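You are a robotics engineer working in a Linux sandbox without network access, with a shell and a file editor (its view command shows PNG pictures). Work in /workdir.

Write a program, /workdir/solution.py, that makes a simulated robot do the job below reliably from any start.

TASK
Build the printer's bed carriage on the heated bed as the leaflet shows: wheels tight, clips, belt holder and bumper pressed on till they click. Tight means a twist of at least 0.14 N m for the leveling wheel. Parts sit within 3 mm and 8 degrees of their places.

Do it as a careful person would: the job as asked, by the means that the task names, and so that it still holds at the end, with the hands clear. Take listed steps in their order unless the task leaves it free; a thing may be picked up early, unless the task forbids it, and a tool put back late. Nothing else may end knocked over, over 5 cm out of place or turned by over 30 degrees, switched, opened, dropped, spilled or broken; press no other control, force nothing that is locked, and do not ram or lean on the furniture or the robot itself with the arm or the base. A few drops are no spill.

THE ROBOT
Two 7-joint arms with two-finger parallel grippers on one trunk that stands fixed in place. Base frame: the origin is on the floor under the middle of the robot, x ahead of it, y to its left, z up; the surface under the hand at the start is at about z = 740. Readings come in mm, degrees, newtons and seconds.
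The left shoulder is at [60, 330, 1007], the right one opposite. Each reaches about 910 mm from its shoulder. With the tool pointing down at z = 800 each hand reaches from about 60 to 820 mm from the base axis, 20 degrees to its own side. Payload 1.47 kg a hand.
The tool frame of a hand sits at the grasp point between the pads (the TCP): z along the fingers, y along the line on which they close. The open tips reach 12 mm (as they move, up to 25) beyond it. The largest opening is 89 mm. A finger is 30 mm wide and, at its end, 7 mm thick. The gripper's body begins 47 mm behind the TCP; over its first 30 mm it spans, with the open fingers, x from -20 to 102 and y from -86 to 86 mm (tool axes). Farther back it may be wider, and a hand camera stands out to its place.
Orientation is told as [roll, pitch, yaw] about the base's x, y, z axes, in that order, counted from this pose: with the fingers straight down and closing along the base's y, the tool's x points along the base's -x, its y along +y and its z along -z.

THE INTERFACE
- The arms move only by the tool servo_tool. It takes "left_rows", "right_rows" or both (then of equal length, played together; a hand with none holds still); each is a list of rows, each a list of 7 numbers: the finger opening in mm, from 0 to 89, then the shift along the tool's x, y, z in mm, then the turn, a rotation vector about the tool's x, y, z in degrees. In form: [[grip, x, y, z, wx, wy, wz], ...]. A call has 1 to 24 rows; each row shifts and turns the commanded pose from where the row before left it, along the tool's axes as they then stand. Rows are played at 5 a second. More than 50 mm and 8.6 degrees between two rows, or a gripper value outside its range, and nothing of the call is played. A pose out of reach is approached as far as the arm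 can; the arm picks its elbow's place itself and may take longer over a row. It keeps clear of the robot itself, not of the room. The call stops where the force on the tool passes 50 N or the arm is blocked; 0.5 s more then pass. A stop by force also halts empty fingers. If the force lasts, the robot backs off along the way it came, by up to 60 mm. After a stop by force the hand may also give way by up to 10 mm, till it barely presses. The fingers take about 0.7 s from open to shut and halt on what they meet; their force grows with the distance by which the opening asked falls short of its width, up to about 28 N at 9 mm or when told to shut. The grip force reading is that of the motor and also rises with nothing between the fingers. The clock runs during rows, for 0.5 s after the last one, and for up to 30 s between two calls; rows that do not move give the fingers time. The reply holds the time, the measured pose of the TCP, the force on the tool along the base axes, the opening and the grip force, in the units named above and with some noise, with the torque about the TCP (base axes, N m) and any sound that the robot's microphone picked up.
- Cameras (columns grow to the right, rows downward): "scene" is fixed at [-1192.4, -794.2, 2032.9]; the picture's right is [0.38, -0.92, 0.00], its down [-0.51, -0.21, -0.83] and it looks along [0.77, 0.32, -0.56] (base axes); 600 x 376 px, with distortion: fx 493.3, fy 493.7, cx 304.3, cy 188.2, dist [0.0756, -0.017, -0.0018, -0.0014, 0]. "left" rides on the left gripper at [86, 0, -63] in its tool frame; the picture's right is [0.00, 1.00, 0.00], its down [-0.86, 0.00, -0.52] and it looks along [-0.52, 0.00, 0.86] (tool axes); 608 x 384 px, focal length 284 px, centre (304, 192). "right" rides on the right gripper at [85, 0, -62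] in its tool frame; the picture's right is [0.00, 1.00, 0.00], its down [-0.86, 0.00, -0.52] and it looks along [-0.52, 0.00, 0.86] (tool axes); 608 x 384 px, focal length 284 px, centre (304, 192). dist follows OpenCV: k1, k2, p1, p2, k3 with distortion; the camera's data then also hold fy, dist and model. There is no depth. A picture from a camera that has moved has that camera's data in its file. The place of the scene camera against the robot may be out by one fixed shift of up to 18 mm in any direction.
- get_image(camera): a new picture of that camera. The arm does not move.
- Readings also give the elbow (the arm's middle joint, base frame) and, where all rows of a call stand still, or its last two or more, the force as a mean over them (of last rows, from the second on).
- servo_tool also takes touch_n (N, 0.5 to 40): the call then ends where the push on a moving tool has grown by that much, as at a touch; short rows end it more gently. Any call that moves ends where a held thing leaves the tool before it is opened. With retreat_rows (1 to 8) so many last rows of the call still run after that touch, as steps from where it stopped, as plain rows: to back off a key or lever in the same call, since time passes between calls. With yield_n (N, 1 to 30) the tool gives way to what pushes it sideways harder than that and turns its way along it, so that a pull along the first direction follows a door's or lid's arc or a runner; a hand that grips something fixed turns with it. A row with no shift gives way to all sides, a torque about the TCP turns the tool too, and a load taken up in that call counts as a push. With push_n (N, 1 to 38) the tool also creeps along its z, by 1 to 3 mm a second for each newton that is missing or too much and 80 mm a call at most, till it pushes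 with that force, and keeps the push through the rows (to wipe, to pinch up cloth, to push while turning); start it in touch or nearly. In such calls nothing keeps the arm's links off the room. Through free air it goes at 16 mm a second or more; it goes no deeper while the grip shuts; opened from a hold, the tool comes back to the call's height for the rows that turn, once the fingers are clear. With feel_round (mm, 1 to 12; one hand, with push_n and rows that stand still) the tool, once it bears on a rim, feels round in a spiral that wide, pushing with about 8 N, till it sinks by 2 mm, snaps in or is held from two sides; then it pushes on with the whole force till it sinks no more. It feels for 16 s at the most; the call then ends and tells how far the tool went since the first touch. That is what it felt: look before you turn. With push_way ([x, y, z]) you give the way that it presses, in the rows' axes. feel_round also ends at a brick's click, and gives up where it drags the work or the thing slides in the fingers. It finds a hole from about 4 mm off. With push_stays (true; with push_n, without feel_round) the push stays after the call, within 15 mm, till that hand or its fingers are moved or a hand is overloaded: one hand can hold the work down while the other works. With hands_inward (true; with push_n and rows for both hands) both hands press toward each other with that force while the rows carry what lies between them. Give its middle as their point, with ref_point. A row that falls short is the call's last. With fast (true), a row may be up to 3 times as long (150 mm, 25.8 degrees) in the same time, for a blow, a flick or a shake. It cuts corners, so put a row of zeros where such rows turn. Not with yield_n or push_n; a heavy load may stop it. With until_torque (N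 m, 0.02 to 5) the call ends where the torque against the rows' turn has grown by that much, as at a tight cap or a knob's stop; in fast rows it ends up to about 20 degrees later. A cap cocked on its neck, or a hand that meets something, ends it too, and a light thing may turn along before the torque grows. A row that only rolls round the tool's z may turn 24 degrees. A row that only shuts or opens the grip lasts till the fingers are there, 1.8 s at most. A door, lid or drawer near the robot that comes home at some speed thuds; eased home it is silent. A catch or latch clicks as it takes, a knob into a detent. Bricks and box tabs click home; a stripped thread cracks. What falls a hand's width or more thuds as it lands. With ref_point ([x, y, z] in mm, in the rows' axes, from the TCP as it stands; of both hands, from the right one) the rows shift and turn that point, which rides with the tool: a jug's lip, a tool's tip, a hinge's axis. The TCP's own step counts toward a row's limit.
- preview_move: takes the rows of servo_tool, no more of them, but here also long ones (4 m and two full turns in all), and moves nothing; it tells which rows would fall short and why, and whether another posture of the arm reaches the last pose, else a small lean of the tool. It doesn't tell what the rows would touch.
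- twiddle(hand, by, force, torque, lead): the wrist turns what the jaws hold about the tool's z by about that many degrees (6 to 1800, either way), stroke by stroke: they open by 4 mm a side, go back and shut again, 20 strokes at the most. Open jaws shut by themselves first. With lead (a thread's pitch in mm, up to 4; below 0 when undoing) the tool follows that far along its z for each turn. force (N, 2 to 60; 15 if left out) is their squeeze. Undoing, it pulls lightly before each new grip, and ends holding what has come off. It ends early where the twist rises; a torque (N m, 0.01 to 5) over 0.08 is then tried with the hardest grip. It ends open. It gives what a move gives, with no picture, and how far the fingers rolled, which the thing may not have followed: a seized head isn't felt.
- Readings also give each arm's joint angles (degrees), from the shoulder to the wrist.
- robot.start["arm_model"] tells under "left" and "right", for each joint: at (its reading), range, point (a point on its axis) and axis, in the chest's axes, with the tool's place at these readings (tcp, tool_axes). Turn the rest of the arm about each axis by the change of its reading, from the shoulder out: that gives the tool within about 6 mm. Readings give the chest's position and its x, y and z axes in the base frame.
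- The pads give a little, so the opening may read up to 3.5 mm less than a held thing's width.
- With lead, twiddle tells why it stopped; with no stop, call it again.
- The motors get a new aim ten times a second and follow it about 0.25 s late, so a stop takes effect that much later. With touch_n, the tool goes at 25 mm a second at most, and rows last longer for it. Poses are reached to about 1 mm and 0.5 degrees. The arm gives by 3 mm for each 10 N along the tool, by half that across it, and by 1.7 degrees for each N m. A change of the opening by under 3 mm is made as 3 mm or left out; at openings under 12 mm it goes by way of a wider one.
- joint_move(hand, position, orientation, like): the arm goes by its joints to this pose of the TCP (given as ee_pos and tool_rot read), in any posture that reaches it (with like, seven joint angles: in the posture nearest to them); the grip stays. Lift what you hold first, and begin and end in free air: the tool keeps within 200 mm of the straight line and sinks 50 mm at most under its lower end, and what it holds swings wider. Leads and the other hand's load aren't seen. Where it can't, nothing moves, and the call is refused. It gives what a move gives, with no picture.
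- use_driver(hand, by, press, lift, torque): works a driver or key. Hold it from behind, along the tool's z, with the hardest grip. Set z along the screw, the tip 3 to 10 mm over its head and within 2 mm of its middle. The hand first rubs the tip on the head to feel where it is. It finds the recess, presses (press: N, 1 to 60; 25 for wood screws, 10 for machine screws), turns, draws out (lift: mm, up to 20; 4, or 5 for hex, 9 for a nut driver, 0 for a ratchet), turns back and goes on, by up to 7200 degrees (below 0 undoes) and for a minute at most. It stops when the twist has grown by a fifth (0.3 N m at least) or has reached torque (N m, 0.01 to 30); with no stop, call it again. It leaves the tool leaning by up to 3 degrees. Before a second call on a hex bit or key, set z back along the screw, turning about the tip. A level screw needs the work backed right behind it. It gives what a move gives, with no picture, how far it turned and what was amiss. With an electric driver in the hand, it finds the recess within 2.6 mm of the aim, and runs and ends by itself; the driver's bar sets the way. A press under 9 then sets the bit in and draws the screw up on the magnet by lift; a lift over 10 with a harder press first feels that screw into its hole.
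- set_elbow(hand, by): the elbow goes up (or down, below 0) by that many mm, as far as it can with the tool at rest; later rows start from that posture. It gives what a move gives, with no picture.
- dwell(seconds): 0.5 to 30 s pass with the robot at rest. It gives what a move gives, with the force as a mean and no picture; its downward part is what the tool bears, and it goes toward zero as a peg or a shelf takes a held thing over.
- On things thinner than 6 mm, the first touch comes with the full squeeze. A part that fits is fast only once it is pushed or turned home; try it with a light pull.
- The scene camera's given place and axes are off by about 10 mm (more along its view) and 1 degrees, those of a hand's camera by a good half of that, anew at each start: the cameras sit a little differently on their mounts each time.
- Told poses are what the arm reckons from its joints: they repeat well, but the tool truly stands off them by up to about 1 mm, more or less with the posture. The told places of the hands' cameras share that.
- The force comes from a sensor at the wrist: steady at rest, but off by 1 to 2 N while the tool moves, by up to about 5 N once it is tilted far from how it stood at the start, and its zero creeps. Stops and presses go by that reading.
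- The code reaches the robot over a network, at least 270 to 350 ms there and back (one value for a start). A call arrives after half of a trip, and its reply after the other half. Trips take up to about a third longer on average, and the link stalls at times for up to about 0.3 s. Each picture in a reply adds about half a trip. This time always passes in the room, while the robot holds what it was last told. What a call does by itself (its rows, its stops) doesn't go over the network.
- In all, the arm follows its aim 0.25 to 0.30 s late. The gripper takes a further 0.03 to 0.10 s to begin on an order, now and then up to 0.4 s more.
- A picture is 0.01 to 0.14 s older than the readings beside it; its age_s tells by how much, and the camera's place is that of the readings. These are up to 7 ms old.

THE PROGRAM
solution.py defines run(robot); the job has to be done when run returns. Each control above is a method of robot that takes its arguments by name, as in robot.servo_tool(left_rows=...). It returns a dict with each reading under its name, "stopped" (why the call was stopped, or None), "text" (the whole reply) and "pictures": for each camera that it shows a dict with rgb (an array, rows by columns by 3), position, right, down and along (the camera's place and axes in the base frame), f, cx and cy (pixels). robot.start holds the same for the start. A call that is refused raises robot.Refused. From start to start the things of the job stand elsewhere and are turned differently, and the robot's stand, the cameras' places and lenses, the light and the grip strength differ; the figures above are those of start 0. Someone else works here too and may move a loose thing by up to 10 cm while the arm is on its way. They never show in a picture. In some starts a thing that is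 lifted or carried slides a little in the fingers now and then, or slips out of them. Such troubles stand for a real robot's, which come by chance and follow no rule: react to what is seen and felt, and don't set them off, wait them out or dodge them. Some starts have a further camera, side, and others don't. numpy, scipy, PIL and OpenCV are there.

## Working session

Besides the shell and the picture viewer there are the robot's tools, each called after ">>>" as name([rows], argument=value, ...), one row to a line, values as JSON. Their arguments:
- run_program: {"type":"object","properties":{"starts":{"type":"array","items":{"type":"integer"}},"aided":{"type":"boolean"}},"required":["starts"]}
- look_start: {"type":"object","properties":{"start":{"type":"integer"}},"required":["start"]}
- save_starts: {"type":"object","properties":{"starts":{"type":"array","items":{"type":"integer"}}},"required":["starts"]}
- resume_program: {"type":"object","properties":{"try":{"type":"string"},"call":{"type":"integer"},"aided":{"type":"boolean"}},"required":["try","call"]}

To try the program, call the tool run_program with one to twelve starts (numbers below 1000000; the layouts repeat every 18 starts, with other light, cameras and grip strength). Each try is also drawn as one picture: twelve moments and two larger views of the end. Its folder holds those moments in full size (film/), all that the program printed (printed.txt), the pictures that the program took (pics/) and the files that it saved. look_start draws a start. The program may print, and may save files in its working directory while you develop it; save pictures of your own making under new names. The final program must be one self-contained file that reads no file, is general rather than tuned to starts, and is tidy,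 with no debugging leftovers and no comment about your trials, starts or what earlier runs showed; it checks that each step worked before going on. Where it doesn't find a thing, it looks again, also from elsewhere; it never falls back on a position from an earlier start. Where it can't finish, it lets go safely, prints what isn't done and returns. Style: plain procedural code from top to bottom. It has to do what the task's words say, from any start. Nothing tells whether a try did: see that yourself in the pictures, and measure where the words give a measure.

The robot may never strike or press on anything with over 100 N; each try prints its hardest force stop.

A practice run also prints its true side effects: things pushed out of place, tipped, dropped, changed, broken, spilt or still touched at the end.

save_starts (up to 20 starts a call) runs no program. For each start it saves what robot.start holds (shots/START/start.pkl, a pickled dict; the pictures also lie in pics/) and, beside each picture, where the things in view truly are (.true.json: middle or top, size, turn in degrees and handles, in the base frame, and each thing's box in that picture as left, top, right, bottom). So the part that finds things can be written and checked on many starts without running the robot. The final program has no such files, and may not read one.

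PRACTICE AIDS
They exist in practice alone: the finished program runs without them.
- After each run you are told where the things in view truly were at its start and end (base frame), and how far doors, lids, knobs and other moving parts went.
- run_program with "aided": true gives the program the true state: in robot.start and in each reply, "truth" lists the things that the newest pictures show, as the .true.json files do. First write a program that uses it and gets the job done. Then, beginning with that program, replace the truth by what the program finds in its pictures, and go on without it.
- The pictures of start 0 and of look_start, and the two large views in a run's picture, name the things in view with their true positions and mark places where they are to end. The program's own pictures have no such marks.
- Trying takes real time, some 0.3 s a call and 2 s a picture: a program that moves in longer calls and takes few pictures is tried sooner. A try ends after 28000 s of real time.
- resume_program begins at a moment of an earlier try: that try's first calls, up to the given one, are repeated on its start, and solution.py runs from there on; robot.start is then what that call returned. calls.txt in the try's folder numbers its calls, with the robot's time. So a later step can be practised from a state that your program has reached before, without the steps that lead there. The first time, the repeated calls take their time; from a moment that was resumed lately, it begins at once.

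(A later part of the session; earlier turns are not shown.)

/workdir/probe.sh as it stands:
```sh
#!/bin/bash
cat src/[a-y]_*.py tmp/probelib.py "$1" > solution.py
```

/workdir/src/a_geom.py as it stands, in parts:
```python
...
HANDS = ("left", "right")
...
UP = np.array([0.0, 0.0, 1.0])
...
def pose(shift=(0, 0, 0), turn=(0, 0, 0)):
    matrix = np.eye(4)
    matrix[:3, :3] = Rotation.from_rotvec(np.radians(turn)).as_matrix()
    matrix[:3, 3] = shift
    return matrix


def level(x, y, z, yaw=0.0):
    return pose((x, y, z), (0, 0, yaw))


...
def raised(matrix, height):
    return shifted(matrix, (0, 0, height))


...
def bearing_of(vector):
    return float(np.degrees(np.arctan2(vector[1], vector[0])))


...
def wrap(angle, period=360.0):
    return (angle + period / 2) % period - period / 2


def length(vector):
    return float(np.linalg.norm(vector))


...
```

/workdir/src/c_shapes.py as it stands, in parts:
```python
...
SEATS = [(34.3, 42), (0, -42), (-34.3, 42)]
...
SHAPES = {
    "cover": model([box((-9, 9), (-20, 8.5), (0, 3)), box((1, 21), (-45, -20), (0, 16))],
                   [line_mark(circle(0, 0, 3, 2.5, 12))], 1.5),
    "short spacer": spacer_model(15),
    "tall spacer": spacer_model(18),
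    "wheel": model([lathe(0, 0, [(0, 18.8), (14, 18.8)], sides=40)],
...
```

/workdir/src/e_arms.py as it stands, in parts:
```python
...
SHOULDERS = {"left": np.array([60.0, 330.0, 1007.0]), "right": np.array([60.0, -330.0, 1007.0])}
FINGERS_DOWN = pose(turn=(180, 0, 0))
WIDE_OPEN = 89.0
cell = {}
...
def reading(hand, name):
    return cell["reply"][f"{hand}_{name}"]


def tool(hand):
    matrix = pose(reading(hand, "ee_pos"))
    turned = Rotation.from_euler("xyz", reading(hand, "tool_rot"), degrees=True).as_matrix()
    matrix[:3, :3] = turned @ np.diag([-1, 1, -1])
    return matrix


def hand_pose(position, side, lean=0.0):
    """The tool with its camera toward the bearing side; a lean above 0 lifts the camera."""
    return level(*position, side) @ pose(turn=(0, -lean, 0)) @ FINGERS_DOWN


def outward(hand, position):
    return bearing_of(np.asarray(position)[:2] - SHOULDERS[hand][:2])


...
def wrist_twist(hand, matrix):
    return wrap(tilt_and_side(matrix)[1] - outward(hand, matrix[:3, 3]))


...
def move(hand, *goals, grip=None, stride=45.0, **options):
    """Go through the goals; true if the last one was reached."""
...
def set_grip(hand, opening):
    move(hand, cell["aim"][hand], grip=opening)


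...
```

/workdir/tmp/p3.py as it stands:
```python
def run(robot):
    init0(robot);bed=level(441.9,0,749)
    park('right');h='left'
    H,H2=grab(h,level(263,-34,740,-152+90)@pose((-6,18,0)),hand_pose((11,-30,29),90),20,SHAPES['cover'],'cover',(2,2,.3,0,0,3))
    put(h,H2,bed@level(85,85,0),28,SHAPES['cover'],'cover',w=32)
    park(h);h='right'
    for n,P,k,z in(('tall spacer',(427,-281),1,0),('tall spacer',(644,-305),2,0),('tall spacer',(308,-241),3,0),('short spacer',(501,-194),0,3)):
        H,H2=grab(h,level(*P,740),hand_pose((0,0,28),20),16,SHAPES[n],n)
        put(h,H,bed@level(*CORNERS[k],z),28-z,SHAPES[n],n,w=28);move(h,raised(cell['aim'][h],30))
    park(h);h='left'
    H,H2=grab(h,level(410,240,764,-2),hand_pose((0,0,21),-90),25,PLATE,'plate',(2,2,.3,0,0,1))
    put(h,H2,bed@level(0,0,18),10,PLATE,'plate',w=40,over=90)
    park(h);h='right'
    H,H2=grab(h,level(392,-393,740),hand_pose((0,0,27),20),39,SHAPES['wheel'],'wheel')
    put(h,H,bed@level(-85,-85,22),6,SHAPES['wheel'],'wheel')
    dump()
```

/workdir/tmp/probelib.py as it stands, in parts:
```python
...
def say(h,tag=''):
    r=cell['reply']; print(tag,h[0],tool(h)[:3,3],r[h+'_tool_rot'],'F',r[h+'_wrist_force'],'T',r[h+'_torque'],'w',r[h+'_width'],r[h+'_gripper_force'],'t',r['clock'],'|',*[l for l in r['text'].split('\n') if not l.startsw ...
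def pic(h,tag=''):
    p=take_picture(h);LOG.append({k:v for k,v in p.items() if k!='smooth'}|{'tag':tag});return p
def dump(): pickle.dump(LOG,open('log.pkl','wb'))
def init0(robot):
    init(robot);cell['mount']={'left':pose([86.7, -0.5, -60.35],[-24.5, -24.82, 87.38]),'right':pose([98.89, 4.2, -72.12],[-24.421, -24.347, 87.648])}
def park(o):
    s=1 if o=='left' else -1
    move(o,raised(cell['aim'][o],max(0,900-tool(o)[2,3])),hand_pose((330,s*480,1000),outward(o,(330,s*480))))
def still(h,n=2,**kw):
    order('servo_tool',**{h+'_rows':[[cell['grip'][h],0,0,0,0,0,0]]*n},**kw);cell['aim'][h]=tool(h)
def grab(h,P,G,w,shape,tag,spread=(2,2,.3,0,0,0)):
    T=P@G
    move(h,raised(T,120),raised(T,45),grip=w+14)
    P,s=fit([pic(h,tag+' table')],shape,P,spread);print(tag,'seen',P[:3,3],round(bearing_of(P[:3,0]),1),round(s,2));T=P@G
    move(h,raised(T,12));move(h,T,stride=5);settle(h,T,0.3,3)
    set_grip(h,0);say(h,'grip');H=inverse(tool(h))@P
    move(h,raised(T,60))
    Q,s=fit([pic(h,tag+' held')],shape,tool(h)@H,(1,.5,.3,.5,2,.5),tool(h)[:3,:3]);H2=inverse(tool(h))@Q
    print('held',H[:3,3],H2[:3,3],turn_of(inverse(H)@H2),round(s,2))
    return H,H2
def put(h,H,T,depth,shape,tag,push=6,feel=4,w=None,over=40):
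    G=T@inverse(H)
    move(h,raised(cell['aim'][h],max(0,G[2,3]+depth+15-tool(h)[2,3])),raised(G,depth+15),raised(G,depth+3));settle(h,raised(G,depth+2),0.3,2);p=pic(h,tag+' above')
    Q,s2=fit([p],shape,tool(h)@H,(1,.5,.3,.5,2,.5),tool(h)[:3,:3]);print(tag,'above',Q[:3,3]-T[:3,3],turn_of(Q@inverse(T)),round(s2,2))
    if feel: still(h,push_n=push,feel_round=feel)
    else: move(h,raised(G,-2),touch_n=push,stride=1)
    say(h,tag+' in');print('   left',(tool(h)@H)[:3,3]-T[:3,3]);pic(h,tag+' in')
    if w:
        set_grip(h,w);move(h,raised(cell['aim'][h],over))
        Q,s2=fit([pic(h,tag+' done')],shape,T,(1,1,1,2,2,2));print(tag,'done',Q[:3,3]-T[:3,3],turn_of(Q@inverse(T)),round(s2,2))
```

```bash
cd /workdir; cat >> src/e_arms.py <<'E'


def upright_posture(hand, matrix):
    """Joint angles for a tool that points straight down, with the elbow up."""
    out = length(matrix[:2, 3] - SHOULDERS[hand][:2]) - WRIST_OFFSET
    up = matrix[2, 3] + HAND_LENGTH - SHOULDERS[hand][2]
    span, slope = np.hypot(out, up), np.degrees(np.arctan2(out, up))
    upper, fore = (np.degrees(np.arccos(np.clip((one ** 2 + span ** 2 - other ** 2) / (2 * one * span), -1, 1)))
                   for one, other in ((UPPER_ARM, FOREARM), (FOREARM, UPPER_ARM)))
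    shoulder = slope - upper - 10.2
    elbow = slope + fore + 12.8 - shoulder
    side = np.sign(SHOULDERS[hand][1])
    return [float(angle) for angle in (-side * outward(hand, matrix[:3, 3]), shoulder, 0, elbow, 0,
                                       180 - shoulder - elbow, side * wrist_twist(hand, matrix))]


def straighten(hand, goal):
    """Turn the hand to the goal by the joints, which also puts the elbow up."""
    posture = upright_posture(hand, goal)
    if np.abs(np.array(reading(hand, "joint angles")) - posture).max() > 25:
        order("joint_move", hand=hand, position=goal[:3, 3].tolist(), like=posture,
              orientation=[0.0, 0.0, float(wrap(bearing_of(goal[:3, 0]) + 180))])
        cell["aim"][hand] = tool(hand)


def waypoint(hand, matrix, height, twist):
    spot = np.array([*matrix[:2, 3], max(height, matrix[2, 3])])
    return hand_pose(spot, outward(hand, spot) + twist)


def travel(hand, goal, height=850.0, grip=None):
    twist = np.clip(reading(hand, "joint angles")[6] * np.sign(SHOULDERS[hand][1]), -150, 150)
    here = cell["aim"][hand]
    done = move(hand, raised(here, max(0, height - here[2, 3])), waypoint(hand, goal, height, twist), grip=grip)
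    straighten(hand, waypoint(hand, goal, height, wrist_twist(hand, goal)))
    return done and move(hand, goal)
E
sed -i 's/^WIDE_OPEN = 89.0/UPPER_ARM, FOREARM, WRIST_OFFSET, HAND_LENGTH = 297.7, 351.2, 76.0, 247.0\nWIDE_OPEN = 89.0/' src/e_arms.py
python3 - <<'E'
s=open('tmp/probelib.py').read()
s=s.replace("    move(o,raised(cell['aim'][o],max(0,900-tool(o)[2,3])),hand_pose((330,s*480,1000),outward(o,(330,s*480))))","    trav(o,hand_pose((300,s*560,1000),outward(o,(300,s*560))))")
s=s.replace("move(h,raised(T,120),raised(T,45),grip=w+14)","trav(h,raised(T,45),grip=w+14)")
s=s.replace("move(h,raised(cell['aim'][h],max(0,G[2,3]+depth+15-tool(h)[2,3])),raised(G,depth+15),raised(G,depth+3));","trav(h,raised(G,depth+3));")
s+='''
def trav(h,g,**kw):
    ok=travel(h,g,**kw)
    if not ok: say(h,'TRAVEL FAILED');print(reading(h,'joint angles'));dump();raise SystemExit
_order=order
def order(c,**kw):
    if c=='joint_move': q=reading(kw['hand'],'joint angles');t=cell['reply']['clock']
    r=_order(c,**kw)
    if c=='joint_move' and VERB: print('  jm',np.round(q),np.round(reading(kw['hand'],'joint angles')),'%.1fs'%(r['clock']-t),(tool(kw['hand'])[:3,3]-kw['position']))
    return r
VERB=True
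'''
open('tmp/probelib.py','w').write(s)
s=open('tmp/p3.py').read()
s=s.replace("    park('right');h='left'","    for h in HANDS: straighten(h,hand_pose(tool(h)[:3,3],outward(h,tool(h)[:3,3])+np.clip(reading(h,'joint angles')[6]*np.sign(SHOULDERS[h][1]),-90,90)))\n    park('right');h='left'")
open('tmp/p3.py','w').write(s)
E
./probe.sh tmp/p3.py
```

```text
(no output)
```

>>> run_program(starts=[0])

```text
start 0: the program ran to its end; ended at 324 s after 165 calls; force stops 0; side effects: yb wheel1 is still touched; picture: runs/014_start0/film.png
truly, at the start (base frame, mm): terminal cover middle [263.0, -34.0, 748.0], turned -152.0 degrees; short spacer middle [501.0, -194.0, 747.0], turned -107.0 degrees; tall spacer middle [427.0, -281.0, 749.0], turned -71.0 degrees; tall spacer middle [644.0, -305.0, 749.0], turned 82.0 degrees; carriage plate middle [410.0, 240.0, 770.0], turned -92.0 degrees; linear bearing middle [285.0, -374.0, 747.0], turned 37.0 degrees; linear bearing middle [584.0, -239.0, 747.0], turned -135.0 degrees; leveling wheel middle [539.0, -310.0, 747.0], turned 106.0 degrees; leveling wheel middle [392.0, -393.0, 747.0], turned 126.0 degrees; leveling wheel middle [527.0, -381.0, 747.0], turned 21.0 degrees; leveling wheel middle [405.0, -501.0, 747.0], turned -169.0 degrees; bearing clip middle [270.0, 158.0, 748.0], turned -13.0 degrees; bearing clip middle [279.0, -108.0, 748.0], turned 129.0 degrees; bearing clip middle [519.0, -257.0, 748.0], turned -179.0 degrees; end bumper middle [264.0, 46.0, 749.0], turned 84.0 degrees; heated bed middle [442.0, 0.0, 761.0], turned -90.0 degrees
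truly, at the end (base frame, mm): terminal cover middle [532.0, 66.0, 757.0], turned -90.0 degrees; tall spacer middle [527.0, -86.0, 758.0], turned -74.0 degrees; tall spacer middle [357.0, -86.0, 758.0], turned 77.0 degrees; tall spacer middle [356.0, 84.0, 758.0], turned -40.0 degrees; carriage plate middle [441.0, -1.0, 773.0], turned -90.0 degrees; linear bearing middle [285.0, -374.0, 747.0], turned 37.0 degrees; leveling wheel middle [539.0, -310.0, 747.0], turned 106.0 degrees; leveling wheel middle [356.0, -86.0, 781.0], turned 126.0 degrees; leveling wheel middle [527.0, -381.0, 747.0], turned 21.0 degrees; leveling wheel middle [405.0, -501.0, 747.0], turned -169.0 degrees; bearing clip middle [270.0, 158.0, 748.0], turned -13.0 degrees; bearing clip middle [279.0, -108.0, 748.0], turned 129.0 degrees; bearing clip middle [519.0, -257.0, 748.0], turned -179.0 degrees; end bumper middle [264.0, 46.0, 749.0], turned 84.0 degrees; heated bed middle [441.0, -1.0, 761.0], turned -90.0 degrees; bearing rack middle [362.0, -250.0, 744.0], turned -90.0 degrees
ht hand): it sank and bears again, or is held from two sides; the commanded pose is now the measured one
   left [ 0.03 -1.6  -0.4 ]
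tall spacer done [-0.4  -1.57 -0.15] [-1.09  0.3   0.07] 0.78
  jm [ 30.   8. -14. 128.   3.  44.  33.] [ 18.   8.  -1. 128.   0.  44.  -3.] 1.9s [-0.2  0.   0.8]
short spacer seen [ 501.26 -193.92  739.97] 0.0 0.98
grip r [ 501.2 -194.2  767.5] [0.1, 0.0, -160.0] F [-0.2, -0.1, 0.0] T [0.0, -0.01, 0.03] w 14.5 27.7 t 178.0 |
held [ 0.15 -0.29 27.53] [-0.49 -0.4  27.5 ] [ 0.06 -0.22  0.  ] 0.46
short spacer above [-0.59 -0.03 26.54] [ 0.43 -1.09 -0.4 ] 0.6
short spacer in r [525.2  84.7 781.9] [1.1, 0.3, -162.4] F [2.6, -1.6, 5.4] T [-0.11, -0.09, 0.03] w 15.6 28.2 t 206.3 | the right tool went since the first touch: [-1.7, -0.9, -0.3]
   left [-1.34 -0.43  2.37]
short spacer done [-0.46  0.01 -0.04] [-0.5  -0.92  0.09] 0.78
  jm [ -6. -33. -31. 138. -17.  72.  42.] [-44. -28.   0. 138.   0.  70.  -0.] 2.1s [ 0.3  0.4 -0.2]
  jm [-12. -11.  26. 149.   8.  42.  -6.] [ 13. -10.   1. 149.   0.  41. -78.] 2.4s [-0.3  0.9 -0.2]
plate seen [410.78 240.03 764.05] -2.2 0.74
grip l [410.2 240.3 785.4] [-0.2, -0.2, 88.1] F [-0.4, -0.1, 0.2] T [0.01, -0.08, 0.0] w 26.0 28.0 t 237.5 |
held [ 0.32 -0.51 21.35] [ 0.42 -0.13 21.19] [-0.24  0.2   0.  ] 0.63
  jm [ 27.  16.  14. 118.  -5.  47. -74.] [ 40.  15.   1. 118.  -1.  47. -49.] 1.7s [ 0.18 -0.25  0.8 ]
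plate above [ 0.42 -0.53 11.15] [0.27 0.12 0.23] 0.65
plate in l [440.8   0.5 787.2] [-0.6, -0.4, 89.8] F [2.7, -2.3, 1.6] T [-0.17, -0.3, -0.04] w 26.0 28.3 t 265.9 | the left tool went since the first touch: [-1.5, 1.3, -1.1]
   left [-0.75  0.23 -0.99]
plate done [-1.77  1.19  0.37] [ 0.19 -0.21 -0.3 ] 0.65
  jm [ -7. -34. -30. 138. -17.  73. -31.] [-44. -28.   0. 138.   0.  70.   0.] 2.7s [-0.3 -0.5 -0.3]
  jm [-25. -15.  14. 153.   6.  42.  -4.] [-11. -14.   1. 153.   0.  41. -31.] 2.3s [-0.5 -0.2  0.2]
wheel seen [ 392.8  -393.21  740.03] 0.0 0.62
grip r [ 392.3 -393.4  767.1] [0.2, 0.0, -160.1] F [-0.2, -0.2, -0.1] T [0.02, -0.01, 0.02] w 37.6 27.6 t 294.4 |
held [ 0.53 -0.1  27.07] [-0.67  0.06 27.  ] [ 0.47 -1.33  0.01] 0.36
  jm [ 17.  -6.  23. 144.   4.  41. -34.] [ 37.  -6.   3. 144.   0.  41.  20.] 2.1s [0.3  0.09 0.  ]
wheel above [-0.27 -0.66  8.11] [-0.63  1.73  0.1 ] 0.49
wheel in r [355.8 -85.9 801.1] [0.3, 0.6, -160.3] F [7.5, 4.6, 3.4] T [0.07, -0.08, 0.02] w 37.6 28.0 t 322.7 | the right tool went since the first touch: [-1.0, -0.6, 0.0]
   left [-0.32 -0.66  3.04]
```

```bash
cd /workdir; cut -c1-420 runs/014_start0/printed.txt | sed 's/; the commanded pose is now the measured one//' | grep -E "jm|cover in|TRAV|plate|wheel" | head -42
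```

```text
  jm [  25.    5.   13.   96.   -1.   80. -142.] [ 26.   5.  12.  95.  -1.  80. -89.] 2.0s [-0.2 -0.2  0. ]
  jm [ 105.  -39.  -88.  105.  -40.   80. -154.] [ -2.   5.  -0. 107.   0.  68. -90.] 3.2s [0.1 0.5 0. ]
  jm [-22. -30. -18. 138. -10.  71. -81.] [-44. -28.   0. 138.  -0.  70.   0.] 3.5s [-0.1 -0.2  0. ]
  jm [ 38.   1.  25. 137.  -1.  42. -89.] [ 39.   1.  23. 137.  -1.  42.  91.] 4.6s [0.45 0.45 0.3 ]
cover in l [537.3  56.2 777.7] [0.2, -0.3, -90.4] F [0.4, -0.2, 0.2] T [0.0, 0.0, 0.01] w 20.1 28.3 t 43.9 | the left tool went since the first touch: [-1.6, 1.8, 0.0] stopped in row 2 (left hand): it sank and bears again, or is held from two sides
  jm [-10. -32. -28. 137. -15.  72. 134.] [-44. -28.   0. 138.   0.  70.   0.] 4.6s [0.4 0.2 0.2]
  jm [ -3.  22.  33. 113. -15.  50.  -5.] [ 27.  19.   1. 113.  -0.  48.   7.] 1.9s [ 0.08 -0.26  0.4 ]
  jm [ 24.  -6.  15. 144.   2.  41. -21.] [ 36.  -6.   4. 144.   0.  41.  19.] 1.9s [0.16 0.31 0.3 ]
  jm [ 46.  17.   9. 117.  -4.  47.   6.] [ 53.  16.   2. 117.  -1.  47.  35.] 1.6s [0.17 0.12 0.2 ]
  jm [ 30.   8. -14. 128.   3.  44.  33.] [ 18.   8.  -1. 128.   0.  44.  -3.] 1.9s [-0.2  0.   0.8]
  jm [ -6. -33. -31. 138. -17.  72.  42.] [-44. -28.   0. 138.   0.  70.  -0.] 2.1s [ 0.3  0.4 -0.2]
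  jm [-12. -11.  26. 149.   8.  42.  -6.] [ 13. -10.   1. 149.   0.  41. -78.] 2.4s [-0.3  0.9 -0.2]
plate seen [410.78 240.03 764.05] -2.2 0.74
  jm [ 27.  16.  14. 118.  -5.  47. -74.] [ 40.  15.   1. 118.  -1.  47. -49.] 1.7s [ 0.18 -0.25  0.8 ]
plate above [ 0.42 -0.53 11.15] [0.27 0.12 0.23] 0.65
plate in l [440.8   0.5 787.2] [-0.6, -0.4, 89.8] F [2.7, -2.3, 1.6] T [-0.17, -0.3, -0.04] w 26.0 28.3 t 265.9 | the left tool went since the first touch: [-1.5, 1.3, -1.1]
plate done [-1.77  1.19  0.37] [ 0.19 -0.21 -0.3 ] 0.65
  jm [ -7. -34. -30. 138. -17.  73. -31.] [-44. -28.   0. 138.   0.  70.   0.] 2.7s [-0.3 -0.5 -0.3]
  jm [-25. -15.  14. 153.   6.  42.  -4.] [-11. -14.   1. 153.   0.  41. -31.] 2.3s [-0.5 -0.2  0.2]
wheel seen [ 392.8  -393.21  740.03] 0.0 0.62
  jm [ 17.  -6.  23. 144.   4.  41. -34.] [ 37.  -6.   3. 144.   0.  41.  20.] 2.1s [0.3  0.09 0.  ]
wheel above [-0.27 -0.66  8.11] [-0.63  1.73  0.1 ] 0.49
wheel in r [355.8 -85.9 801.1] [0.3, 0.6, -160.3] F [7.5, 4.6, 3.4] T [0.07, -0.08, 0.02] w 37.6 28.0 t 322.7 | the right tool went since the first touch: [-1.0, -0.6, 0.0]
```

```bash
cd /workdir
cat > tmp/p5.py <<'E'
def tw(h,**kw):
    order('twiddle',hand=h,**kw);cell['aim'][h]=tool(h);say(h,'tw');print(reading(h,'joint angles'))
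    r=cell['robot'].get_image(camera=h);print([ (t['centre'],t['yaw']) for t in r['truth'] if 'wheel' in t['name'] and t['centre'][2]>760], [ (t['centre'],t['yaw']) for t in r['truth'] if 'bed' in t['name']])
def run(robot):
    init0(robot);h='right';cell['grip'][h]=0
    tw(h,by=90,lead=0.7,torque=0.2)
    for k in range(5):
        tw(h,by=540,lead=0.7,torque=0.2)
        if cell['reply']['stopped']: break
E
./probe.sh tmp/p5.py
```

```text
(no output)
```

>>> resume_program(try="014_start0", call=165, aided=true)

```text
start 0: the program ran to its end; ended at 449 s after 8 calls; force stops 0; side effects: none; picture: runs/015_start0/film.png
truly, at the start (base frame, mm): terminal cover middle [263.0, -34.0, 748.0], turned -152.0 degrees; short spacer middle [501.0, -194.0, 747.0], turned -107.0 degrees; tall spacer middle [427.0, -281.0, 749.0], turned -71.0 degrees; tall spacer middle [644.0, -305.0, 749.0], turned 82.0 degrees; carriage plate middle [410.0, 240.0, 770.0], turned -92.0 degrees; linear bearing middle [285.0, -374.0, 747.0], turned 37.0 degrees; linear bearing middle [584.0, -239.0, 747.0], turned -135.0 degrees; leveling wheel middle [539.0, -310.0, 747.0], turned 106.0 degrees; leveling wheel middle [392.0, -393.0, 747.0], turned 126.0 degrees; leveling wheel middle [527.0, -381.0, 747.0], turned 21.0 degrees; leveling wheel middle [405.0, -501.0, 747.0], turned -169.0 degrees; bearing clip middle [270.0, 158.0, 748.0], turned -13.0 degrees; bearing clip middle [279.0, -108.0, 748.0], turned 129.0 degrees; bearing clip middle [519.0, -257.0, 748.0], turned -179.0 degrees; end bumper middle [264.0, 46.0, 749.0], turned 84.0 degrees; heated bed middle [442.0, 0.0, 761.0], turned -90.0 degrees
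truly, at the end (base frame, mm): short spacer middle [527.0, 85.0, 759.0], turned -108.0 degrees; tall spacer middle [527.0, -86.0, 758.0], turned -74.0 degrees; tall spacer middle [357.0, -85.0, 758.0], turned 77.0 degrees; carriage plate middle [443.0, 0.0, 773.0], turned -90.0 degrees; linear bearing middle [285.0, -374.0, 747.0], turned 37.0 degrees; linear bearing middle [275.0, -180.0, 747.0], turned -79.0 degrees; linear bearing middle [584.0, -239.0, 747.0], turned -135.0 degrees; leveling wheel middle [539.0, -310.0, 747.0], turned 106.0 degrees; leveling wheel middle [356.0, -85.0, 778.0], turned 139.0 degrees; leveling wheel middle [527.0, -381.0, 747.0], turned 21.0 degrees; leveling wheel middle [405.0, -501.0, 747.0], turned -169.0 degrees; bearing clip middle [270.0, 158.0, 748.0], turned -13.0 degrees; bearing clip middle [279.0, -108.0, 748.0], turned 129.0 degrees; bearing clip middle [519.0, -257.0, 748.0], turned -179.0 degrees; end bumper middle [264.0, 46.0, 749.0], turned 84.0 degrees; heated bed middle [442.0, 0.0, 761.0], turned -90.0 degrees
tw r [351.9 -89.2 796.5] [0.4, 0.5, 109.7] F [-0.2, -0.2, -0.4] T [0.04, -0.03, 0.02] w 56.8 0.1 t 330.9 | fingers rolled: 90.0 strokes: 2
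[36.6, 1.9, 3.0, 147.2, -0.9, 31.4, 110.7]
[([356.0, -86.0, 781.0], 35.0)] []
tw r [356.9 -85.2 796.7] [0.3, 0.6, 109.4] F [-0.2, 0.1, -0.3] T [-0.01, -0.02, 0.02] w 55.6 0.1 t 371.9 | fingers rolled: 540.0 strokes: 4
[29.4, 2.9, 10.2, 145.9, -1.9, 31.7, 111.8]
[([357.0, -86.0, 780.0], -145.0)] []
tw r [356.6 -85.4 796.1] [0.4, 0.2, 109.5] F [-0.2, 0.1, -0.2] T [-0.01, -0.02, 0.01] w 55.6 0.0 t 412.9 | fingers rolled: 540.0 strokes: 4
[26.2, 3.0, 13.2, 146.1, -1.4, 31.5, 111.1]
[([357.0, -86.0, 779.0], 35.0)] []
tw r [355.9 -85.9 795.6] [0.6, -0.1, -146.1] F [-0.1, -0.2, -0.3] T [0.01, 0.0, 0.0] w 56.8 0.1 t 448.5 | fingers rolled: 251.0 strokes: 4 stopped: the twist at the wrist rose to the torque asked for
[21.1, 2.9, 18.4, 146.5, -2.9, 31.0, 8.1]
[([356.0, -85.0, 778.0], 139.0)] []
```

```bash
cd /workdir; cut -c1-620 runs/015_start0/printed.txt | sed 's/; the commanded pose is now the measured one//' | head -42
```

```text
tw r [351.9 -89.2 796.5] [0.4, 0.5, 109.7] F [-0.2, -0.2, -0.4] T [0.04, -0.03, 0.02] w 56.8 0.1 t 330.9 | fingers rolled: 90.0 strokes: 2
[36.6, 1.9, 3.0, 147.2, -0.9, 31.4, 110.7]
[([356.0, -86.0, 781.0], 35.0)] []
tw r [356.9 -85.2 796.7] [0.3, 0.6, 109.4] F [-0.2, 0.1, -0.3] T [-0.01, -0.02, 0.02] w 55.6 0.1 t 371.9 | fingers rolled: 540.0 strokes: 4
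[29.4, 2.9, 10.2, 145.9, -1.9, 31.7, 111.8]
[([357.0, -86.0, 780.0], -145.0)] []
tw r [356.6 -85.4 796.1] [0.4, 0.2, 109.5] F [-0.2, 0.1, -0.2] T [-0.01, -0.02, 0.01] w 55.6 0.0 t 412.9 | fingers rolled: 540.0 strokes: 4
[26.2, 3.0, 13.2, 146.1, -1.4, 31.5, 111.1]
[([357.0, -86.0, 779.0], 35.0)] []
tw r [355.9 -85.9 795.6] [0.6, -0.1, -146.1] F [-0.1, -0.2, -0.3] T [0.01, 0.0, 0.0] w 56.8 0.1 t 448.5 | fingers rolled: 251.0 strokes: 4 stopped: the twist at the wrist rose to the torque asked for
[21.1, 2.9, 18.4, 146.5, -2.9, 31.0, 8.1]
[([356.0, -85.0, 778.0], 139.0)] []
```

```bash
cd /workdir
cat > tmp/p6.py <<'E'
VERB=False
def tr(h,name):
    r=cell['robot'].get_image(camera=h);print('   truth',[ (t['centre'],t['yaw'],t['tilt']) for t in r['truth'] if name in t['name'] and t['centre'][2]>760])
def roll(h,by,g,**kw):
    n=int(np.ceil(abs(by)/23));order('servo_tool',**{h+'_rows':[[g,0,0,0,0,0,0]]+[[g,0,0,0,0,0,by/n]]*n},**kw)
def run(robot):
    init0(robot);h='right';cell['grip'][h]=0;bed=level(441.5,-.3,749);PL=bed@level(0,0,22)
    roll(h,-120,48)
    for k in range(9):
        roll(h,200,0,until_torque=0.2);st=cell['reply']['stopped'];say(h,'stroke')
        if st: break
        roll(h,-200,48)
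    print(reading(h,'joint angles'));tr(h,'wheel')
    for t in(0.1,0.1,0.1):
        roll(h,10,0,until_torque=t);say(h,'more')
    cell['aim'][h]=tool(h);set_grip(h,50);move(h,raised(tool(h),40));tr(h,'wheel')
    for P,k in((level(285,-374,740,127),0),(level(584,-239,740,-45),1),(level(275,-180,740,11),2)):
        G=[hand_pose((0,0,32),s) for s in(90,-90)];G=min(G,key=lambda g:abs(wrist_twist(h,P@g)))
        H,H2=grab(h,P,G,24,SHAPES['bearing'],'bearing',(2,2,.3,0,0,3))
        T=min([PL@level(*SEATS[k],0,a) for a in(0,180)],key=lambda T:abs(wrist_twist(h,T@G)))
        put(h,H,T,6,SHAPES['bearing'],'bearing',push=3,feel=0,w=32);tr(h,'bearing')
    for (x,y,yaw),k in(((279,-108,129),1),((519,-257,-179),0)):
        P=level(x,y,748,yaw+90)@pose(turn=(0,-90,0))@pose((0,0,-11),(0,0,180))
        H,H2=grab(h,P,hand_pose((-21.8,0,29.4),0,65),30,SHAPES['clip'],'clip',(2,2,.3,0,0,3))
        T=PL@level(*SEATS[k],0)
        put(h,H2,T,8,SHAPES['clip'],'clip',push=8,feel=0);tr(h,'clip')
        still(h,8,push_n=20,push_way=(tool(h)[:3,:3].T@-UP).tolist());say(h,'push');print((tool(h)@H2)[:3,3]-T[:3,3]);pic(h,'clip pushed');tr(h,'clip')
        set_grip(h,42);move(h,raised(tool(h),50));pic(h,'clip done');tr(h,'clip')
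    dump()
E
./probe.sh tmp/p6.py
```

```text
(no output)
```

>>> resume_program(try="014_start0", call=165, aided=true)

```text
start 0: the program ran to its end; ended at 570 s after 146 calls; force stops 0; side effects: none; picture: runs/016_start0/film.png
truly, at the start (base frame, mm): terminal cover middle [263.0, -34.0, 748.0], turned -152.0 degrees; short spacer middle [501.0, -194.0, 747.0], turned -107.0 degrees; tall spacer middle [427.0, -281.0, 749.0], turned -71.0 degrees; tall spacer middle [644.0, -305.0, 749.0], turned 82.0 degrees; carriage plate middle [410.0, 240.0, 770.0], turned -92.0 degrees; linear bearing middle [285.0, -374.0, 747.0], turned 37.0 degrees; linear bearing middle [584.0, -239.0, 747.0], turned -135.0 degrees; leveling wheel middle [539.0, -310.0, 747.0], turned 106.0 degrees; leveling wheel middle [392.0, -393.0, 747.0], turned 126.0 degrees; leveling wheel middle [527.0, -381.0, 747.0], turned 21.0 degrees; leveling wheel middle [405.0, -501.0, 747.0], turned -169.0 degrees; bearing clip middle [270.0, 158.0, 748.0], turned -13.0 degrees; bearing clip middle [279.0, -108.0, 748.0], turned 129.0 degrees; bearing clip middle [519.0, -257.0, 748.0], turned -179.0 degrees; end bumper middle [264.0, 46.0, 749.0], turned 84.0 degrees; heated bed middle [442.0, 0.0, 761.0], turned -90.0 degrees
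truly, at the end (base frame, mm): terminal cover middle [533.0, 67.0, 757.0], turned -90.0 degrees; short spacer middle [527.0, 86.0, 759.0], turned -108.0 degrees; tall spacer middle [528.0, -85.0, 758.0], turned -74.0 degrees; tall spacer middle [357.0, 85.0, 758.0], turned -40.0 degrees; carriage plate middle [443.0, 1.0, 773.0], turned -90.0 degrees; linear bearing middle [477.0, 42.0, 780.0], turned 90.0 degrees; linear bearing middle [409.0, 44.0, 781.0], turned -90.0 degrees; linear bearing middle [443.0, -40.0, 781.0], turned -90.0 degrees; leveling wheel middle [539.0, -310.0, 747.0], turned 106.0 degrees; leveling wheel middle [357.0, -85.0, 780.0], turned -55.0 degrees; leveling wheel middle [527.0, -381.0, 747.0], turned 21.0 degrees; leveling wheel middle [405.0, -501.0, 747.0], turned -169.0 degrees; bearing clip middle [270.0, 158.0, 748.0], turned -13.0 degrees; bearing clip middle [443.0, -41.0, 782.0], turned 90.0 degrees; bearing clip middle [477.0, 43.0, 783.0], turned 90.0 degrees; belt holder middle [406.0, 400.0, 750.0], turned 97.0 degrees
now lies on the row's line, as far along as the tool got
   left [-0.24  0.01  2.  ]
bearing done [ 0.06 -0.69  0.71] [ 0.37 -0.13 -0.7 ] 0.56
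   truth [([476.0, 40.0, 781.0], 90.0, 14), ([441.0, -44.0, 781.0], -90.0, 15)]
bearing seen [ 274.74 -176.91  739.9 ] 10.6 0.74
grip r [ 273.9 -176.6  772.2] [0.0, 0.1, -79.6] F [-0.2, 0.0, -0.5] T [0.0, 0.0, 0.01] w 24.0 28.1 t 471.3 |
held [-0.51  0.77 32.3 ] [-0.22  0.76 32.33] [-0.15 -0.06 -0.06] 0.47
bearing above [-0.07 -0.04  8.67] [-0.2   0.2   0.15] 0.56
bearing in r [406.4  42.  807.8] [-0.1, 0.0, -90.0] F [1.0, 0.1, 0.3] T [0.02, -0.03, 0.01] w 24.0 27.6 t 482.1 | stopped in row 7 (right hand): the force on the tool changed by as much as was asked; the commanded pose now lies on the row's line, as far along as the tool got
   left [-0.09 -0.21  4.5 ]
bearing done [-0.1  -0.45  0.54] [ 0.3   0.1  -0.12] 0.94
   truth [([476.0, 40.0, 781.0], 90.0, 14), ([407.0, 42.0, 780.0], -90.0, 22), ([441.0, -44.0, 781.0], -90.0, 15)]
clip seen [ 271.44 -115.42  747.77] -126.2 0.61
grip r [294.6 -97.2 770.4] [0.2, -25.2, -142.3] F [-0.3, -0.8, 0.1] T [0.1, -0.03, -0.02] w 29.6 27.6 t 497.9 |
held [-17.03   0.14  33.02] [-17.95  -0.68  33.  ] [-0.17 -0.16 -0.1 ] 0.73
clip above [ 0.7  -0.03  9.59] [-0.32  1.    0.06] 0.66
clip in r [419.5 -42.8 802.1] [-0.6, 65.1, 179.4] F [-2.5, -2.1, 6.2] T [-0.03, -0.21, -0.01] w 29.6 27.9 t 512.3 |
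   left [0.37 0.29 0.93]
   truth [([442.0, -43.0, 783.0], 90.0, 0)]
push r [419.3 -42.7 800.9] [-0.7, 65.6, 179.1] F [-6.4, -6.3, 21.0] T [-0.16, -0.27, -0.02] w 29.6 27.7 t 515.9 | heard: snap
[ 0.44  0.32 -0.07]
   truth [([442.0, -43.0, 782.0], 90.0, 1)]
   truth [([442.0, -43.0, 782.0], 90.0, 0)]
clip seen [ 520.2  -270.18  747.89] -53.4 0.69
grip r [ 519.9 -241.2  769.9] [0.0, -25.1, -89.4] F [-0.6, -0.8, -0.6] T [0.08, -0.05, 0.04] w 29.6 27.8 t 544.3 |
held [-16.91  -0.    32.23] [-16.96  -0.05  32.27] [-0.05 -1.34  0.04] 0.53
clip above [ 0.55  0.57 10.5 ] [-0.05  1.63 -0.04] 0.66
clip in r [454.6  42.4 799.6] [0.4, 63.7, -179.7] F [-0.7, -2.6, 1.8] T [-0.06, -0.2, -0.02] w 29.6 27.3 t 560.2 |
   left [ 0.21  0.64 -0.9 ]
   truth [([442.0, -42.0, 782.0], 90.0, 0), ([476.0, 42.0, 783.0], 90.0, 1)]
push r [455.4  42.9 798.8] [-0.2, 64.5, 179.6] F [-6.5, -6.4, 19.2] T [-0.17, -0.43, -0.04] w 29.6 27.2 t 563.8 |
[ 1.42  1.21 -1.4 ]
   truth [([443.0, -41.0, 782.0], 90.0, 0), ([477.0, 43.0, 783.0], 90.0, 0)]
   truth [([443.0, -41.0, 782.0], 90.0, 0), ([477.0, 43.0, 783.0], 90.0, 0)]
```

```bash
cd /workdir; cut -c1-420 runs/016_start0/printed.txt | sed 's/; the commanded pose.*//; s/the force on the tool changed by as much as was asked/TOUCH/' | head -70
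```

```text
stroke r [355.5 -85.4 800.4] [-0.6, 0.1, 120.1] F [7.7, 6.9, -0.3] T [0.12, -0.14, 0.02] w 38.4 28.0 t 329.4 |
stroke r [356.5 -86.4 799.1] [-0.4, 0.3, 119.8] F [12.9, 6.8, -0.2] T [-0.01, 0.02, 0.02] w 38.1 27.7 t 336.2 |
stroke r [356.  -85.5 798.8] [0.0, 0.4, 119.9] F [10.2, 6.8, -0.4] T [-0.21, -0.05, 0.05] w 37.6 27.9 t 343.2 |
stroke r [357.  -87.4 798.9] [-0.3, 0.7, 119.9] F [13.4, 3.6, -0.3] T [-0.11, -0.05, 0.01] w 37.6 28.4 t 350.6 |
stroke r [357.  -86.9 798.2] [0.0, 0.6, 119.7] F [13.1, 6.0, -0.2] T [-0.09, 0.0, 0.0] w 37.2 27.8 t 357.3 |
stroke r [356.9 -86.8 798.5] [-0.1, 0.5, 119.8] F [13.8, 6.5, -0.3] T [-0.12, -0.05, 0.03] w 37.2 28.2 t 364.4 |
stroke r [356.6 -86.7 798.2] [-0.2, 0.5, 119.7] F [14.0, 6.3, -0.3] T [-0.27, -0.06, 0.01] w 37.6 27.5 t 372.0 |
stroke r [356.7 -86.6 798.9] [-0.2, 0.5, 119.8] F [13.2, 6.8, -0.5] T [-0.08, -0.04, 0.02] w 37.2 27.6 t 379.6 |
stroke r [356.7 -86.6 798.6] [-0.2, 0.5, 119.8] F [13.1, 5.5, -0.4] T [-0.11, -0.07, 0.03] w 37.2 28.5 t 387.2 |
[17.3, 1.6, 22.2, 147.5, -1.6, 31.2, -98.8]
   truth [([356.0, -86.0, 780.0], -25.0, 0)]
more r [354.9 -84.5 799.1] [0.6, -0.3, -49.9] F [9.6, 10.6, -0.2] T [0.06, -0.26, 0.07] w 37.6 27.9 t 393.2 |
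more r [355.2 -84.3 799.1] [0.5, -0.2, -59.9] F [10.4, 10.6, -0.5] T [0.0, -0.21, 0.05] w 37.2 28.4 t 394.5 |
more r [355.5 -84.5 799.1] [0.5, -0.1, -69.7] F [10.6, 10.8, -0.3] T [-0.07, -0.02, 0.06] w 37.2 28.2 t 395.9 |
   truth [([356.0, -86.0, 780.0], -55.0, 0)]
bearing seen [ 285.32 -374.09  739.96] 126.8 0.84
grip r [ 284.8 -374.   772.7] [0.1, -0.2, -143.1] F [-0.4, -0.1, -0.3] T [0.02, -0.05, 0.01] w 24.0 27.8 t 412.0 |
held [ 0.48  0.33 32.74] [ 0.3   0.37 32.69] [-0.06 -0.01  0.  ] 0.68
bearing above [-0.27  0.54  7.77] [0.01 0.04 0.17] 0.75
bearing in r [475.8  41.6 805.5] [0.0, -0.2, -89.7] F [-0.3, -0.3, -0.2] T [0.0, -0.02, 0.01] w 24.0 28.0 t 426.5 | stopped in row 9 (right hand): TOUCH
   left [0.32 0.27 1.76]
bearing done [ 0.48 -0.84  0.83] [ 0.45  0.3  -0.57] 0.62
   truth [([476.0, 40.0, 780.0], 90.0, 14)]
bearing seen [ 583.67 -239.01  739.9 ] -45.7 0.93
grip r [ 584.  -238.9  772.2] [-0.2, -0.1, -135.8] F [-0.5, -0.1, 0.2] T [0.01, -0.05, 0.0] w 24.0 28.0 t 443.1 |
held [-0.25 -0.04 32.3 ] [-0.48 -0.04 32.28] [ 0.11 -0.09 -0.1 ] 0.95
bearing above [ 0.18 -0.03  7.81] [0.39 0.32 0.01] 0.63
bearing in r [441.3 -42.1 805.3] [0.0, 0.1, -90.6] F [-0.3, -0.1, -0.1] T [0.0, -0.02, 0.01] w 24.0 28.1 t 454.4 | stopped in row 10 (right hand): TOUCH
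   left [-0.24  0.01  2.  ]
bearing done [ 0.06 -0.69  0.71] [ 0.37 -0.13 -0.7 ] 0.56
   truth [([476.0, 40.0, 781.0], 90.0, 14), ([441.0, -44.0, 781.0], -90.0, 15)]
bearing seen [ 274.74 -176.91  739.9 ] 10.6 0.74
grip r [ 273.9 -176.6  772.2] [0.0, 0.1, -79.6] F [-0.2, 0.0, -0.5] T [0.0, 0.0, 0.01] w 24.0 28.1 t 471.3 |
held [-0.51  0.77 32.3 ] [-0.22  0.76 32.33] [-0.15 -0.06 -0.06] 0.47
bearing above [-0.07 -0.04  8.67] [-0.2   0.2   0.15] 0.56
bearing in r [406.4  42.  807.8] [-0.1, 0.0, -90.0] F [1.0, 0.1, 0.3] T [0.02, -0.03, 0.01] w 24.0 27.6 t 482.1 | stopped in row 7 (right hand): TOUCH
   left [-0.09 -0.21  4.5 ]
bearing done [-0.1  -0.45  0.54] [ 0.3   0.1  -0.12] 0.94
   truth [([476.0, 40.0, 781.0], 90.0, 14), ([407.0, 42.0, 780.0], -90.0, 22), ([441.0, -44.0, 781.0], -90.0, 15)]
clip seen [ 271.44 -115.42  747.77] -126.2 0.61
grip r [294.6 -97.2 770.4] [0.2, -25.2, -142.3] F [-0.3, -0.8, 0.1] T [0.1, -0.03, -0.02] w 29.6 27.6 t 497.9 |
held [-17.03   0.14  33.02] [-17.95  -0.68  33.  ] [-0.17 -0.16 -0.1 ] 0.73
clip above [ 0.7  -0.03  9.59] [-0.32  1.    0.06] 0.66
clip in r [419.5 -42.8 802.1] [-0.6, 65.1, 179.4] F [-2.5, -2.1, 6.2] T [-0.03, -0.21, -0.01] w 29.6 27.9 t 512.3 |
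   left [0.37 0.29 0.93]
   truth [([442.0, -43.0, 783.0], 90.0, 0)]
push r [419.3 -42.7 800.9] [-0.7, 65.6, 179.1] F [-6.4, -6.3, 21.0] T [-0.16, -0.27, -0.02] w 29.6 27.7 t 515.9 | heard: snap
[ 0.44  0.32 -0.07]
   truth [([442.0, -43.0, 782.0], 90.0, 1)]
   truth [([442.0, -43.0, 782.0], 90.0, 0)]
clip seen [ 520.2  -270.18  747.89] -53.4 0.69
grip r [ 519.9 -241.2  769.9] [0.0, -25.1, -89.4] F [-0.6, -0.8, -0.6] T [0.08, -0.05, 0.04] w 29.6 27.8 t 544.3 |
held [-16.91  -0.    32.23] [-16.96  -0.05  32.27] [-0.05 -1.34  0.04] 0.53
clip above [ 0.55  0.57 10.5 ] [-0.05  1.63 -0.04] 0.66
clip in r [454.6  42.4 799.6] [0.4, 63.7, -179.7] F [-0.7, -2.6, 1.8] T [-0.06, -0.2, -0.02] w 29.6 27.3 t 560.2 |
   left [ 0.21  0.64 -0.9 ]
   truth [([442.0, -42.0, 782.0], 90.0, 0), ([476.0, 42.0, 783.0], 90.0, 1)]
push r [455.4  42.9 798.8] [-0.2, 64.5, 179.6] F [-6.5, -6.4, 19.2] T [-0.17, -0.43, -0.04] w 29.6 27.2 t 563.8 |
[ 1.42  1.21 -1.4 ]
   truth [([443.0, -41.0, 782.0], 90.0, 0), ([477.0, 43.0, 783.0], 90.0, 0)]
   truth [([443.0, -41.0, 782.0], 90.0, 0), ([477.0, 43.0, 783.0], 90.0, 0)]
```

```bash
cd /workdir
cat > tmp/p7.py <<'E'
VERB=False
def tr(h,name):
    r=cell['robot'].get_image(camera=h);print('   truth',[ (t['centre'],t['yaw'],t['tilt']) for t in r['truth'] if name in t['name'] and t['centre'][2]>760])
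def roll(h,by,g,dz=0,**kw):
    n=int(np.ceil(abs(by)/23));order('servo_tool',**{h+'_rows':[[g,0,0,0,0,0,0]]+[[g,0,0,dz/n,0,0,by/n]]*n},**kw)
def run(robot):
    init0(robot);h='right';cell['grip'][h]=0;bed=level(441.5,-.3,749);PL=bed@level(0,0,22)
    set_grip(h,50);say(h,'open')
    roll(h,-100,50);say(h,'back');tr(h,'wheel')
    for k in range(12):
        roll(h,200,0,until_torque=0.2);st=cell['reply']['stopped'];say(h,'stroke');tr(h,'wheel')
        if st: break
        roll(h,-200,50);tr(h,'wheel')
    print(reading(h,'joint angles'))
    if st:
      for t in(0.1,0.1,0.1,0.1,0.1,0.1,.1,.1):
        order('servo_tool',right_rows=[[0,0,0,0,0,0,1]]*20,until_torque=t);say(h,'more')
        if 'crack' in cell['reply']['text']: break
    cell['aim'][h]=tool(h);set_grip(h,50);move(h,raised(tool(h),40));tr(h,'wheel')
    park(h);h='left'
    H,H2=grab(h,level(264,46,740),hand_pose((0,0,29),-40),16,SHAPES['bumper'],'bumper')
    T=PL@level(-85,0,0)
    put(h,H2,T,8,SHAPES['bumper'],'bumper',push=4,feel=0);tr(h,'bumper')
    still(h,push_n=30,feel_round=4);say(h,'feel');print((tool(h)@H2)[:3,3]-T[:3,3]);tr(h,'bumper')
    set_grip(h,30);move(h,raised(tool(h),50));pic(h,'bumper done');tr(h,'bumper')
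    H,H2=grab(h,level(406,400,740,7),hand_pose((0,0,29),0),30,SHAPES['holder'],'holder',(2,2,.3,0,0,3))
    T=PL
    put(h,H2,T,6,SHAPES['holder'],'holder',push=4,feel=0);tr(h,'holder')
    still(h,push_n=30,feel_round=4);say(h,'feel');print((tool(h)@H2)[:3,3]-T[:3,3]);tr(h,'holder')
    set_grip(h,44);move(h,raised(tool(h),50));pic(h,'holder done');tr(h,'holder')
    dump()
E
./probe.sh tmp/p7.py
```

```text
(no output)
```

>>> resume_program(try="014_start0", call=165, aided=true)

```text
start 0: the program ran to its end; ended at 525 s after 110 calls; force stops 0; side effects: none; picture: runs/017_start0/film.png
truly, at the start (base frame, mm): terminal cover middle [263.0, -34.0, 748.0], turned -152.0 degrees; short spacer middle [501.0, -194.0, 747.0], turned -107.0 degrees; tall spacer middle [427.0, -281.0, 749.0], turned -71.0 degrees; tall spacer middle [644.0, -305.0, 749.0], turned 82.0 degrees; carriage plate middle [410.0, 240.0, 770.0], turned -92.0 degrees; linear bearing middle [285.0, -374.0, 747.0], turned 37.0 degrees; linear bearing middle [584.0, -239.0, 747.0], turned -135.0 degrees; leveling wheel middle [539.0, -310.0, 747.0], turned 106.0 degrees; leveling wheel middle [392.0, -393.0, 747.0], turned 126.0 degrees; leveling wheel middle [527.0, -381.0, 747.0], turned 21.0 degrees; leveling wheel middle [405.0, -501.0, 747.0], turned -169.0 degrees; bearing clip middle [270.0, 158.0, 748.0], turned -13.0 degrees; bearing clip middle [279.0, -108.0, 748.0], turned 129.0 degrees; bearing clip middle [519.0, -257.0, 748.0], turned -179.0 degrees; end bumper middle [264.0, 46.0, 749.0], turned 84.0 degrees; heated bed middle [442.0, 0.0, 761.0], turned -90.0 degrees
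truly, at the end (base frame, mm): tall spacer middle [357.0, -84.0, 758.0], turned 77.0 degrees; tall spacer middle [358.0, 86.0, 758.0], turned -40.0 degrees; carriage plate middle [441.0, 1.0, 773.0], turned -90.0 degrees; linear bearing middle [285.0, -374.0, 747.0], turned 37.0 degrees; linear bearing middle [275.0, -180.0, 747.0], turned -79.0 degrees; leveling wheel middle [539.0, -310.0, 747.0], turned 106.0 degrees; leveling wheel middle [357.0, -84.0, 778.0], turned -31.0 degrees; leveling wheel middle [527.0, -381.0, 747.0], turned 21.0 degrees; leveling wheel middle [405.0, -501.0, 747.0], turned -169.0 degrees; bearing clip middle [270.0, 158.0, 748.0], turned -13.0 degrees; bearing clip middle [279.0, -108.0, 748.0], turned 129.0 degrees; bearing clip middle [519.0, -257.0, 748.0], turned -179.0 degrees; belt holder middle [442.0, 1.0, 783.0], turned 90.0 degrees; end bumper middle [356.0, 2.0, 781.0], turned 83.0 degrees; heated bed middle [442.0, 1.0, 761.0], turned -90.0 degrees; carriage rest middle [410.0, 240.0, 752.0], turned -92.0 degrees
ow 3 (right hand): the torque grew by the amount asked; the commanded pose is now the measured one
more r [351.4 -83.8 799.1] [0.1, 0.5, 159.7] F [-0.3, 0.2, 0.0] T [0.0, -0.03, -0.04] w 38.1 26.1 t 422.0 | stopped in row 3 (right hand): the torque grew by the amount asked; the commanded pose is now the measured one
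more r [351.4 -83.7 799.1] [0.1, 0.5, 159.0] F [-0.4, 0.5, -0.3] T [0.01, -0.05, -0.16] w 38.1 26.9 t 423.3 | stopped in row 3 (right hand): the torque grew by the amount asked; the commanded pose is now the measured one
   truth [([356.0, -86.0, 778.0], -31.0, 0)]
bumper seen [264.05  45.66 740.01] 0.0 0.88
grip l [264.5  45.5 769.3] [0.0, 0.0, 140.0] F [-0.5, 0.1, 0.6] T [0.0, -0.06, 0.0] w 16.0 28.1 t 451.9 |
held [-0.44  0.17 29.29] [-0.13 -0.15 29.24] [0.65 0.98 0.  ] 0.94
bumper above [-0.27  0.46 10.04] [-0.07 -0.11  0.1 ] 0.97
bumper in l [356.   -0.7 801.8] [-0.2, 1.2, 140.1] F [-0.6, 0.0, 1.4] T [0.02, -0.08, 0.0] w 16.0 27.6 t 463.4 | stopped in row 13 (left hand): the force on the tool changed by as much as was asked; the commanded pose now lies on the row's line, as far along as the tool got
   left [ 0.03 -0.52  1.57]
   truth [([357.0, -1.0, 781.0], 84.0, 1)]
feel l [354.9   2.2 801.4] [0.0, 1.8, 139.6] F [-1.6, -1.3, 8.8] T [-0.02, -0.11, 0.01] w 16.0 27.5 t 482.0 | the left tool went since the first touch: [-1.2, 3.2, 0.0]
[-0.91  2.1   1.17]
   truth [([356.0, 2.0, 781.0], 84.0, 1)]
   truth [([356.0, 2.0, 781.0], 83.0, 0)]
holder seen [406.06 399.6  740.07] 6.2 0.73
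grip l [405.5 399.6 769.1] [-0.2, -0.2, -173.9] F [-0.7, 0.1, 0.6] T [-0.01, -0.11, 0.0] w 29.9 27.0 t 499.7 |
held [ 0.66  0.16 29.03] [ 0.81 -0.15 28.76] [-0.02 -2.81  0.15] 0.72
holder above [-0.29  0.21  7.32] [0.24 0.51 0.13] 0.64
holder in l [442.2  -0.1 806.4] [-0.4, -3.3, 179.9] F [-0.7, 0.1, 0.7] T [0.01, -0.12, 0.02] w 29.9 27.9 t 511.0 | stopped in row 4 (left hand): the force on the tool changed by as much as was asked; the commanded pose now lies on the row's line, as far along as the tool got
   left [-0.14  0.55  6.64]
   truth [([442.0, 0.0, 788.0], 90.0, 3)]
feel l [442.1   1.2 801.6] [0.3, -2.4, -179.8] F [-1.9, 0.8, 4.0] T [0.02, -0.12, 0.01] w 29.9 27.8 t 520.3 | the left tool went since the first touch: [-0.2, 1.3, -4.9] stopped in row 2 (left hand): it sank and bears again, or is held from two sides; the commanded pose is now the measured one
[0.21 1.5  1.83]
   truth [([442.0, 1.0, 783.0], 90.0, 2)]
   truth [([442.0, 1.0, 783.0], 90.0, 0)]
```

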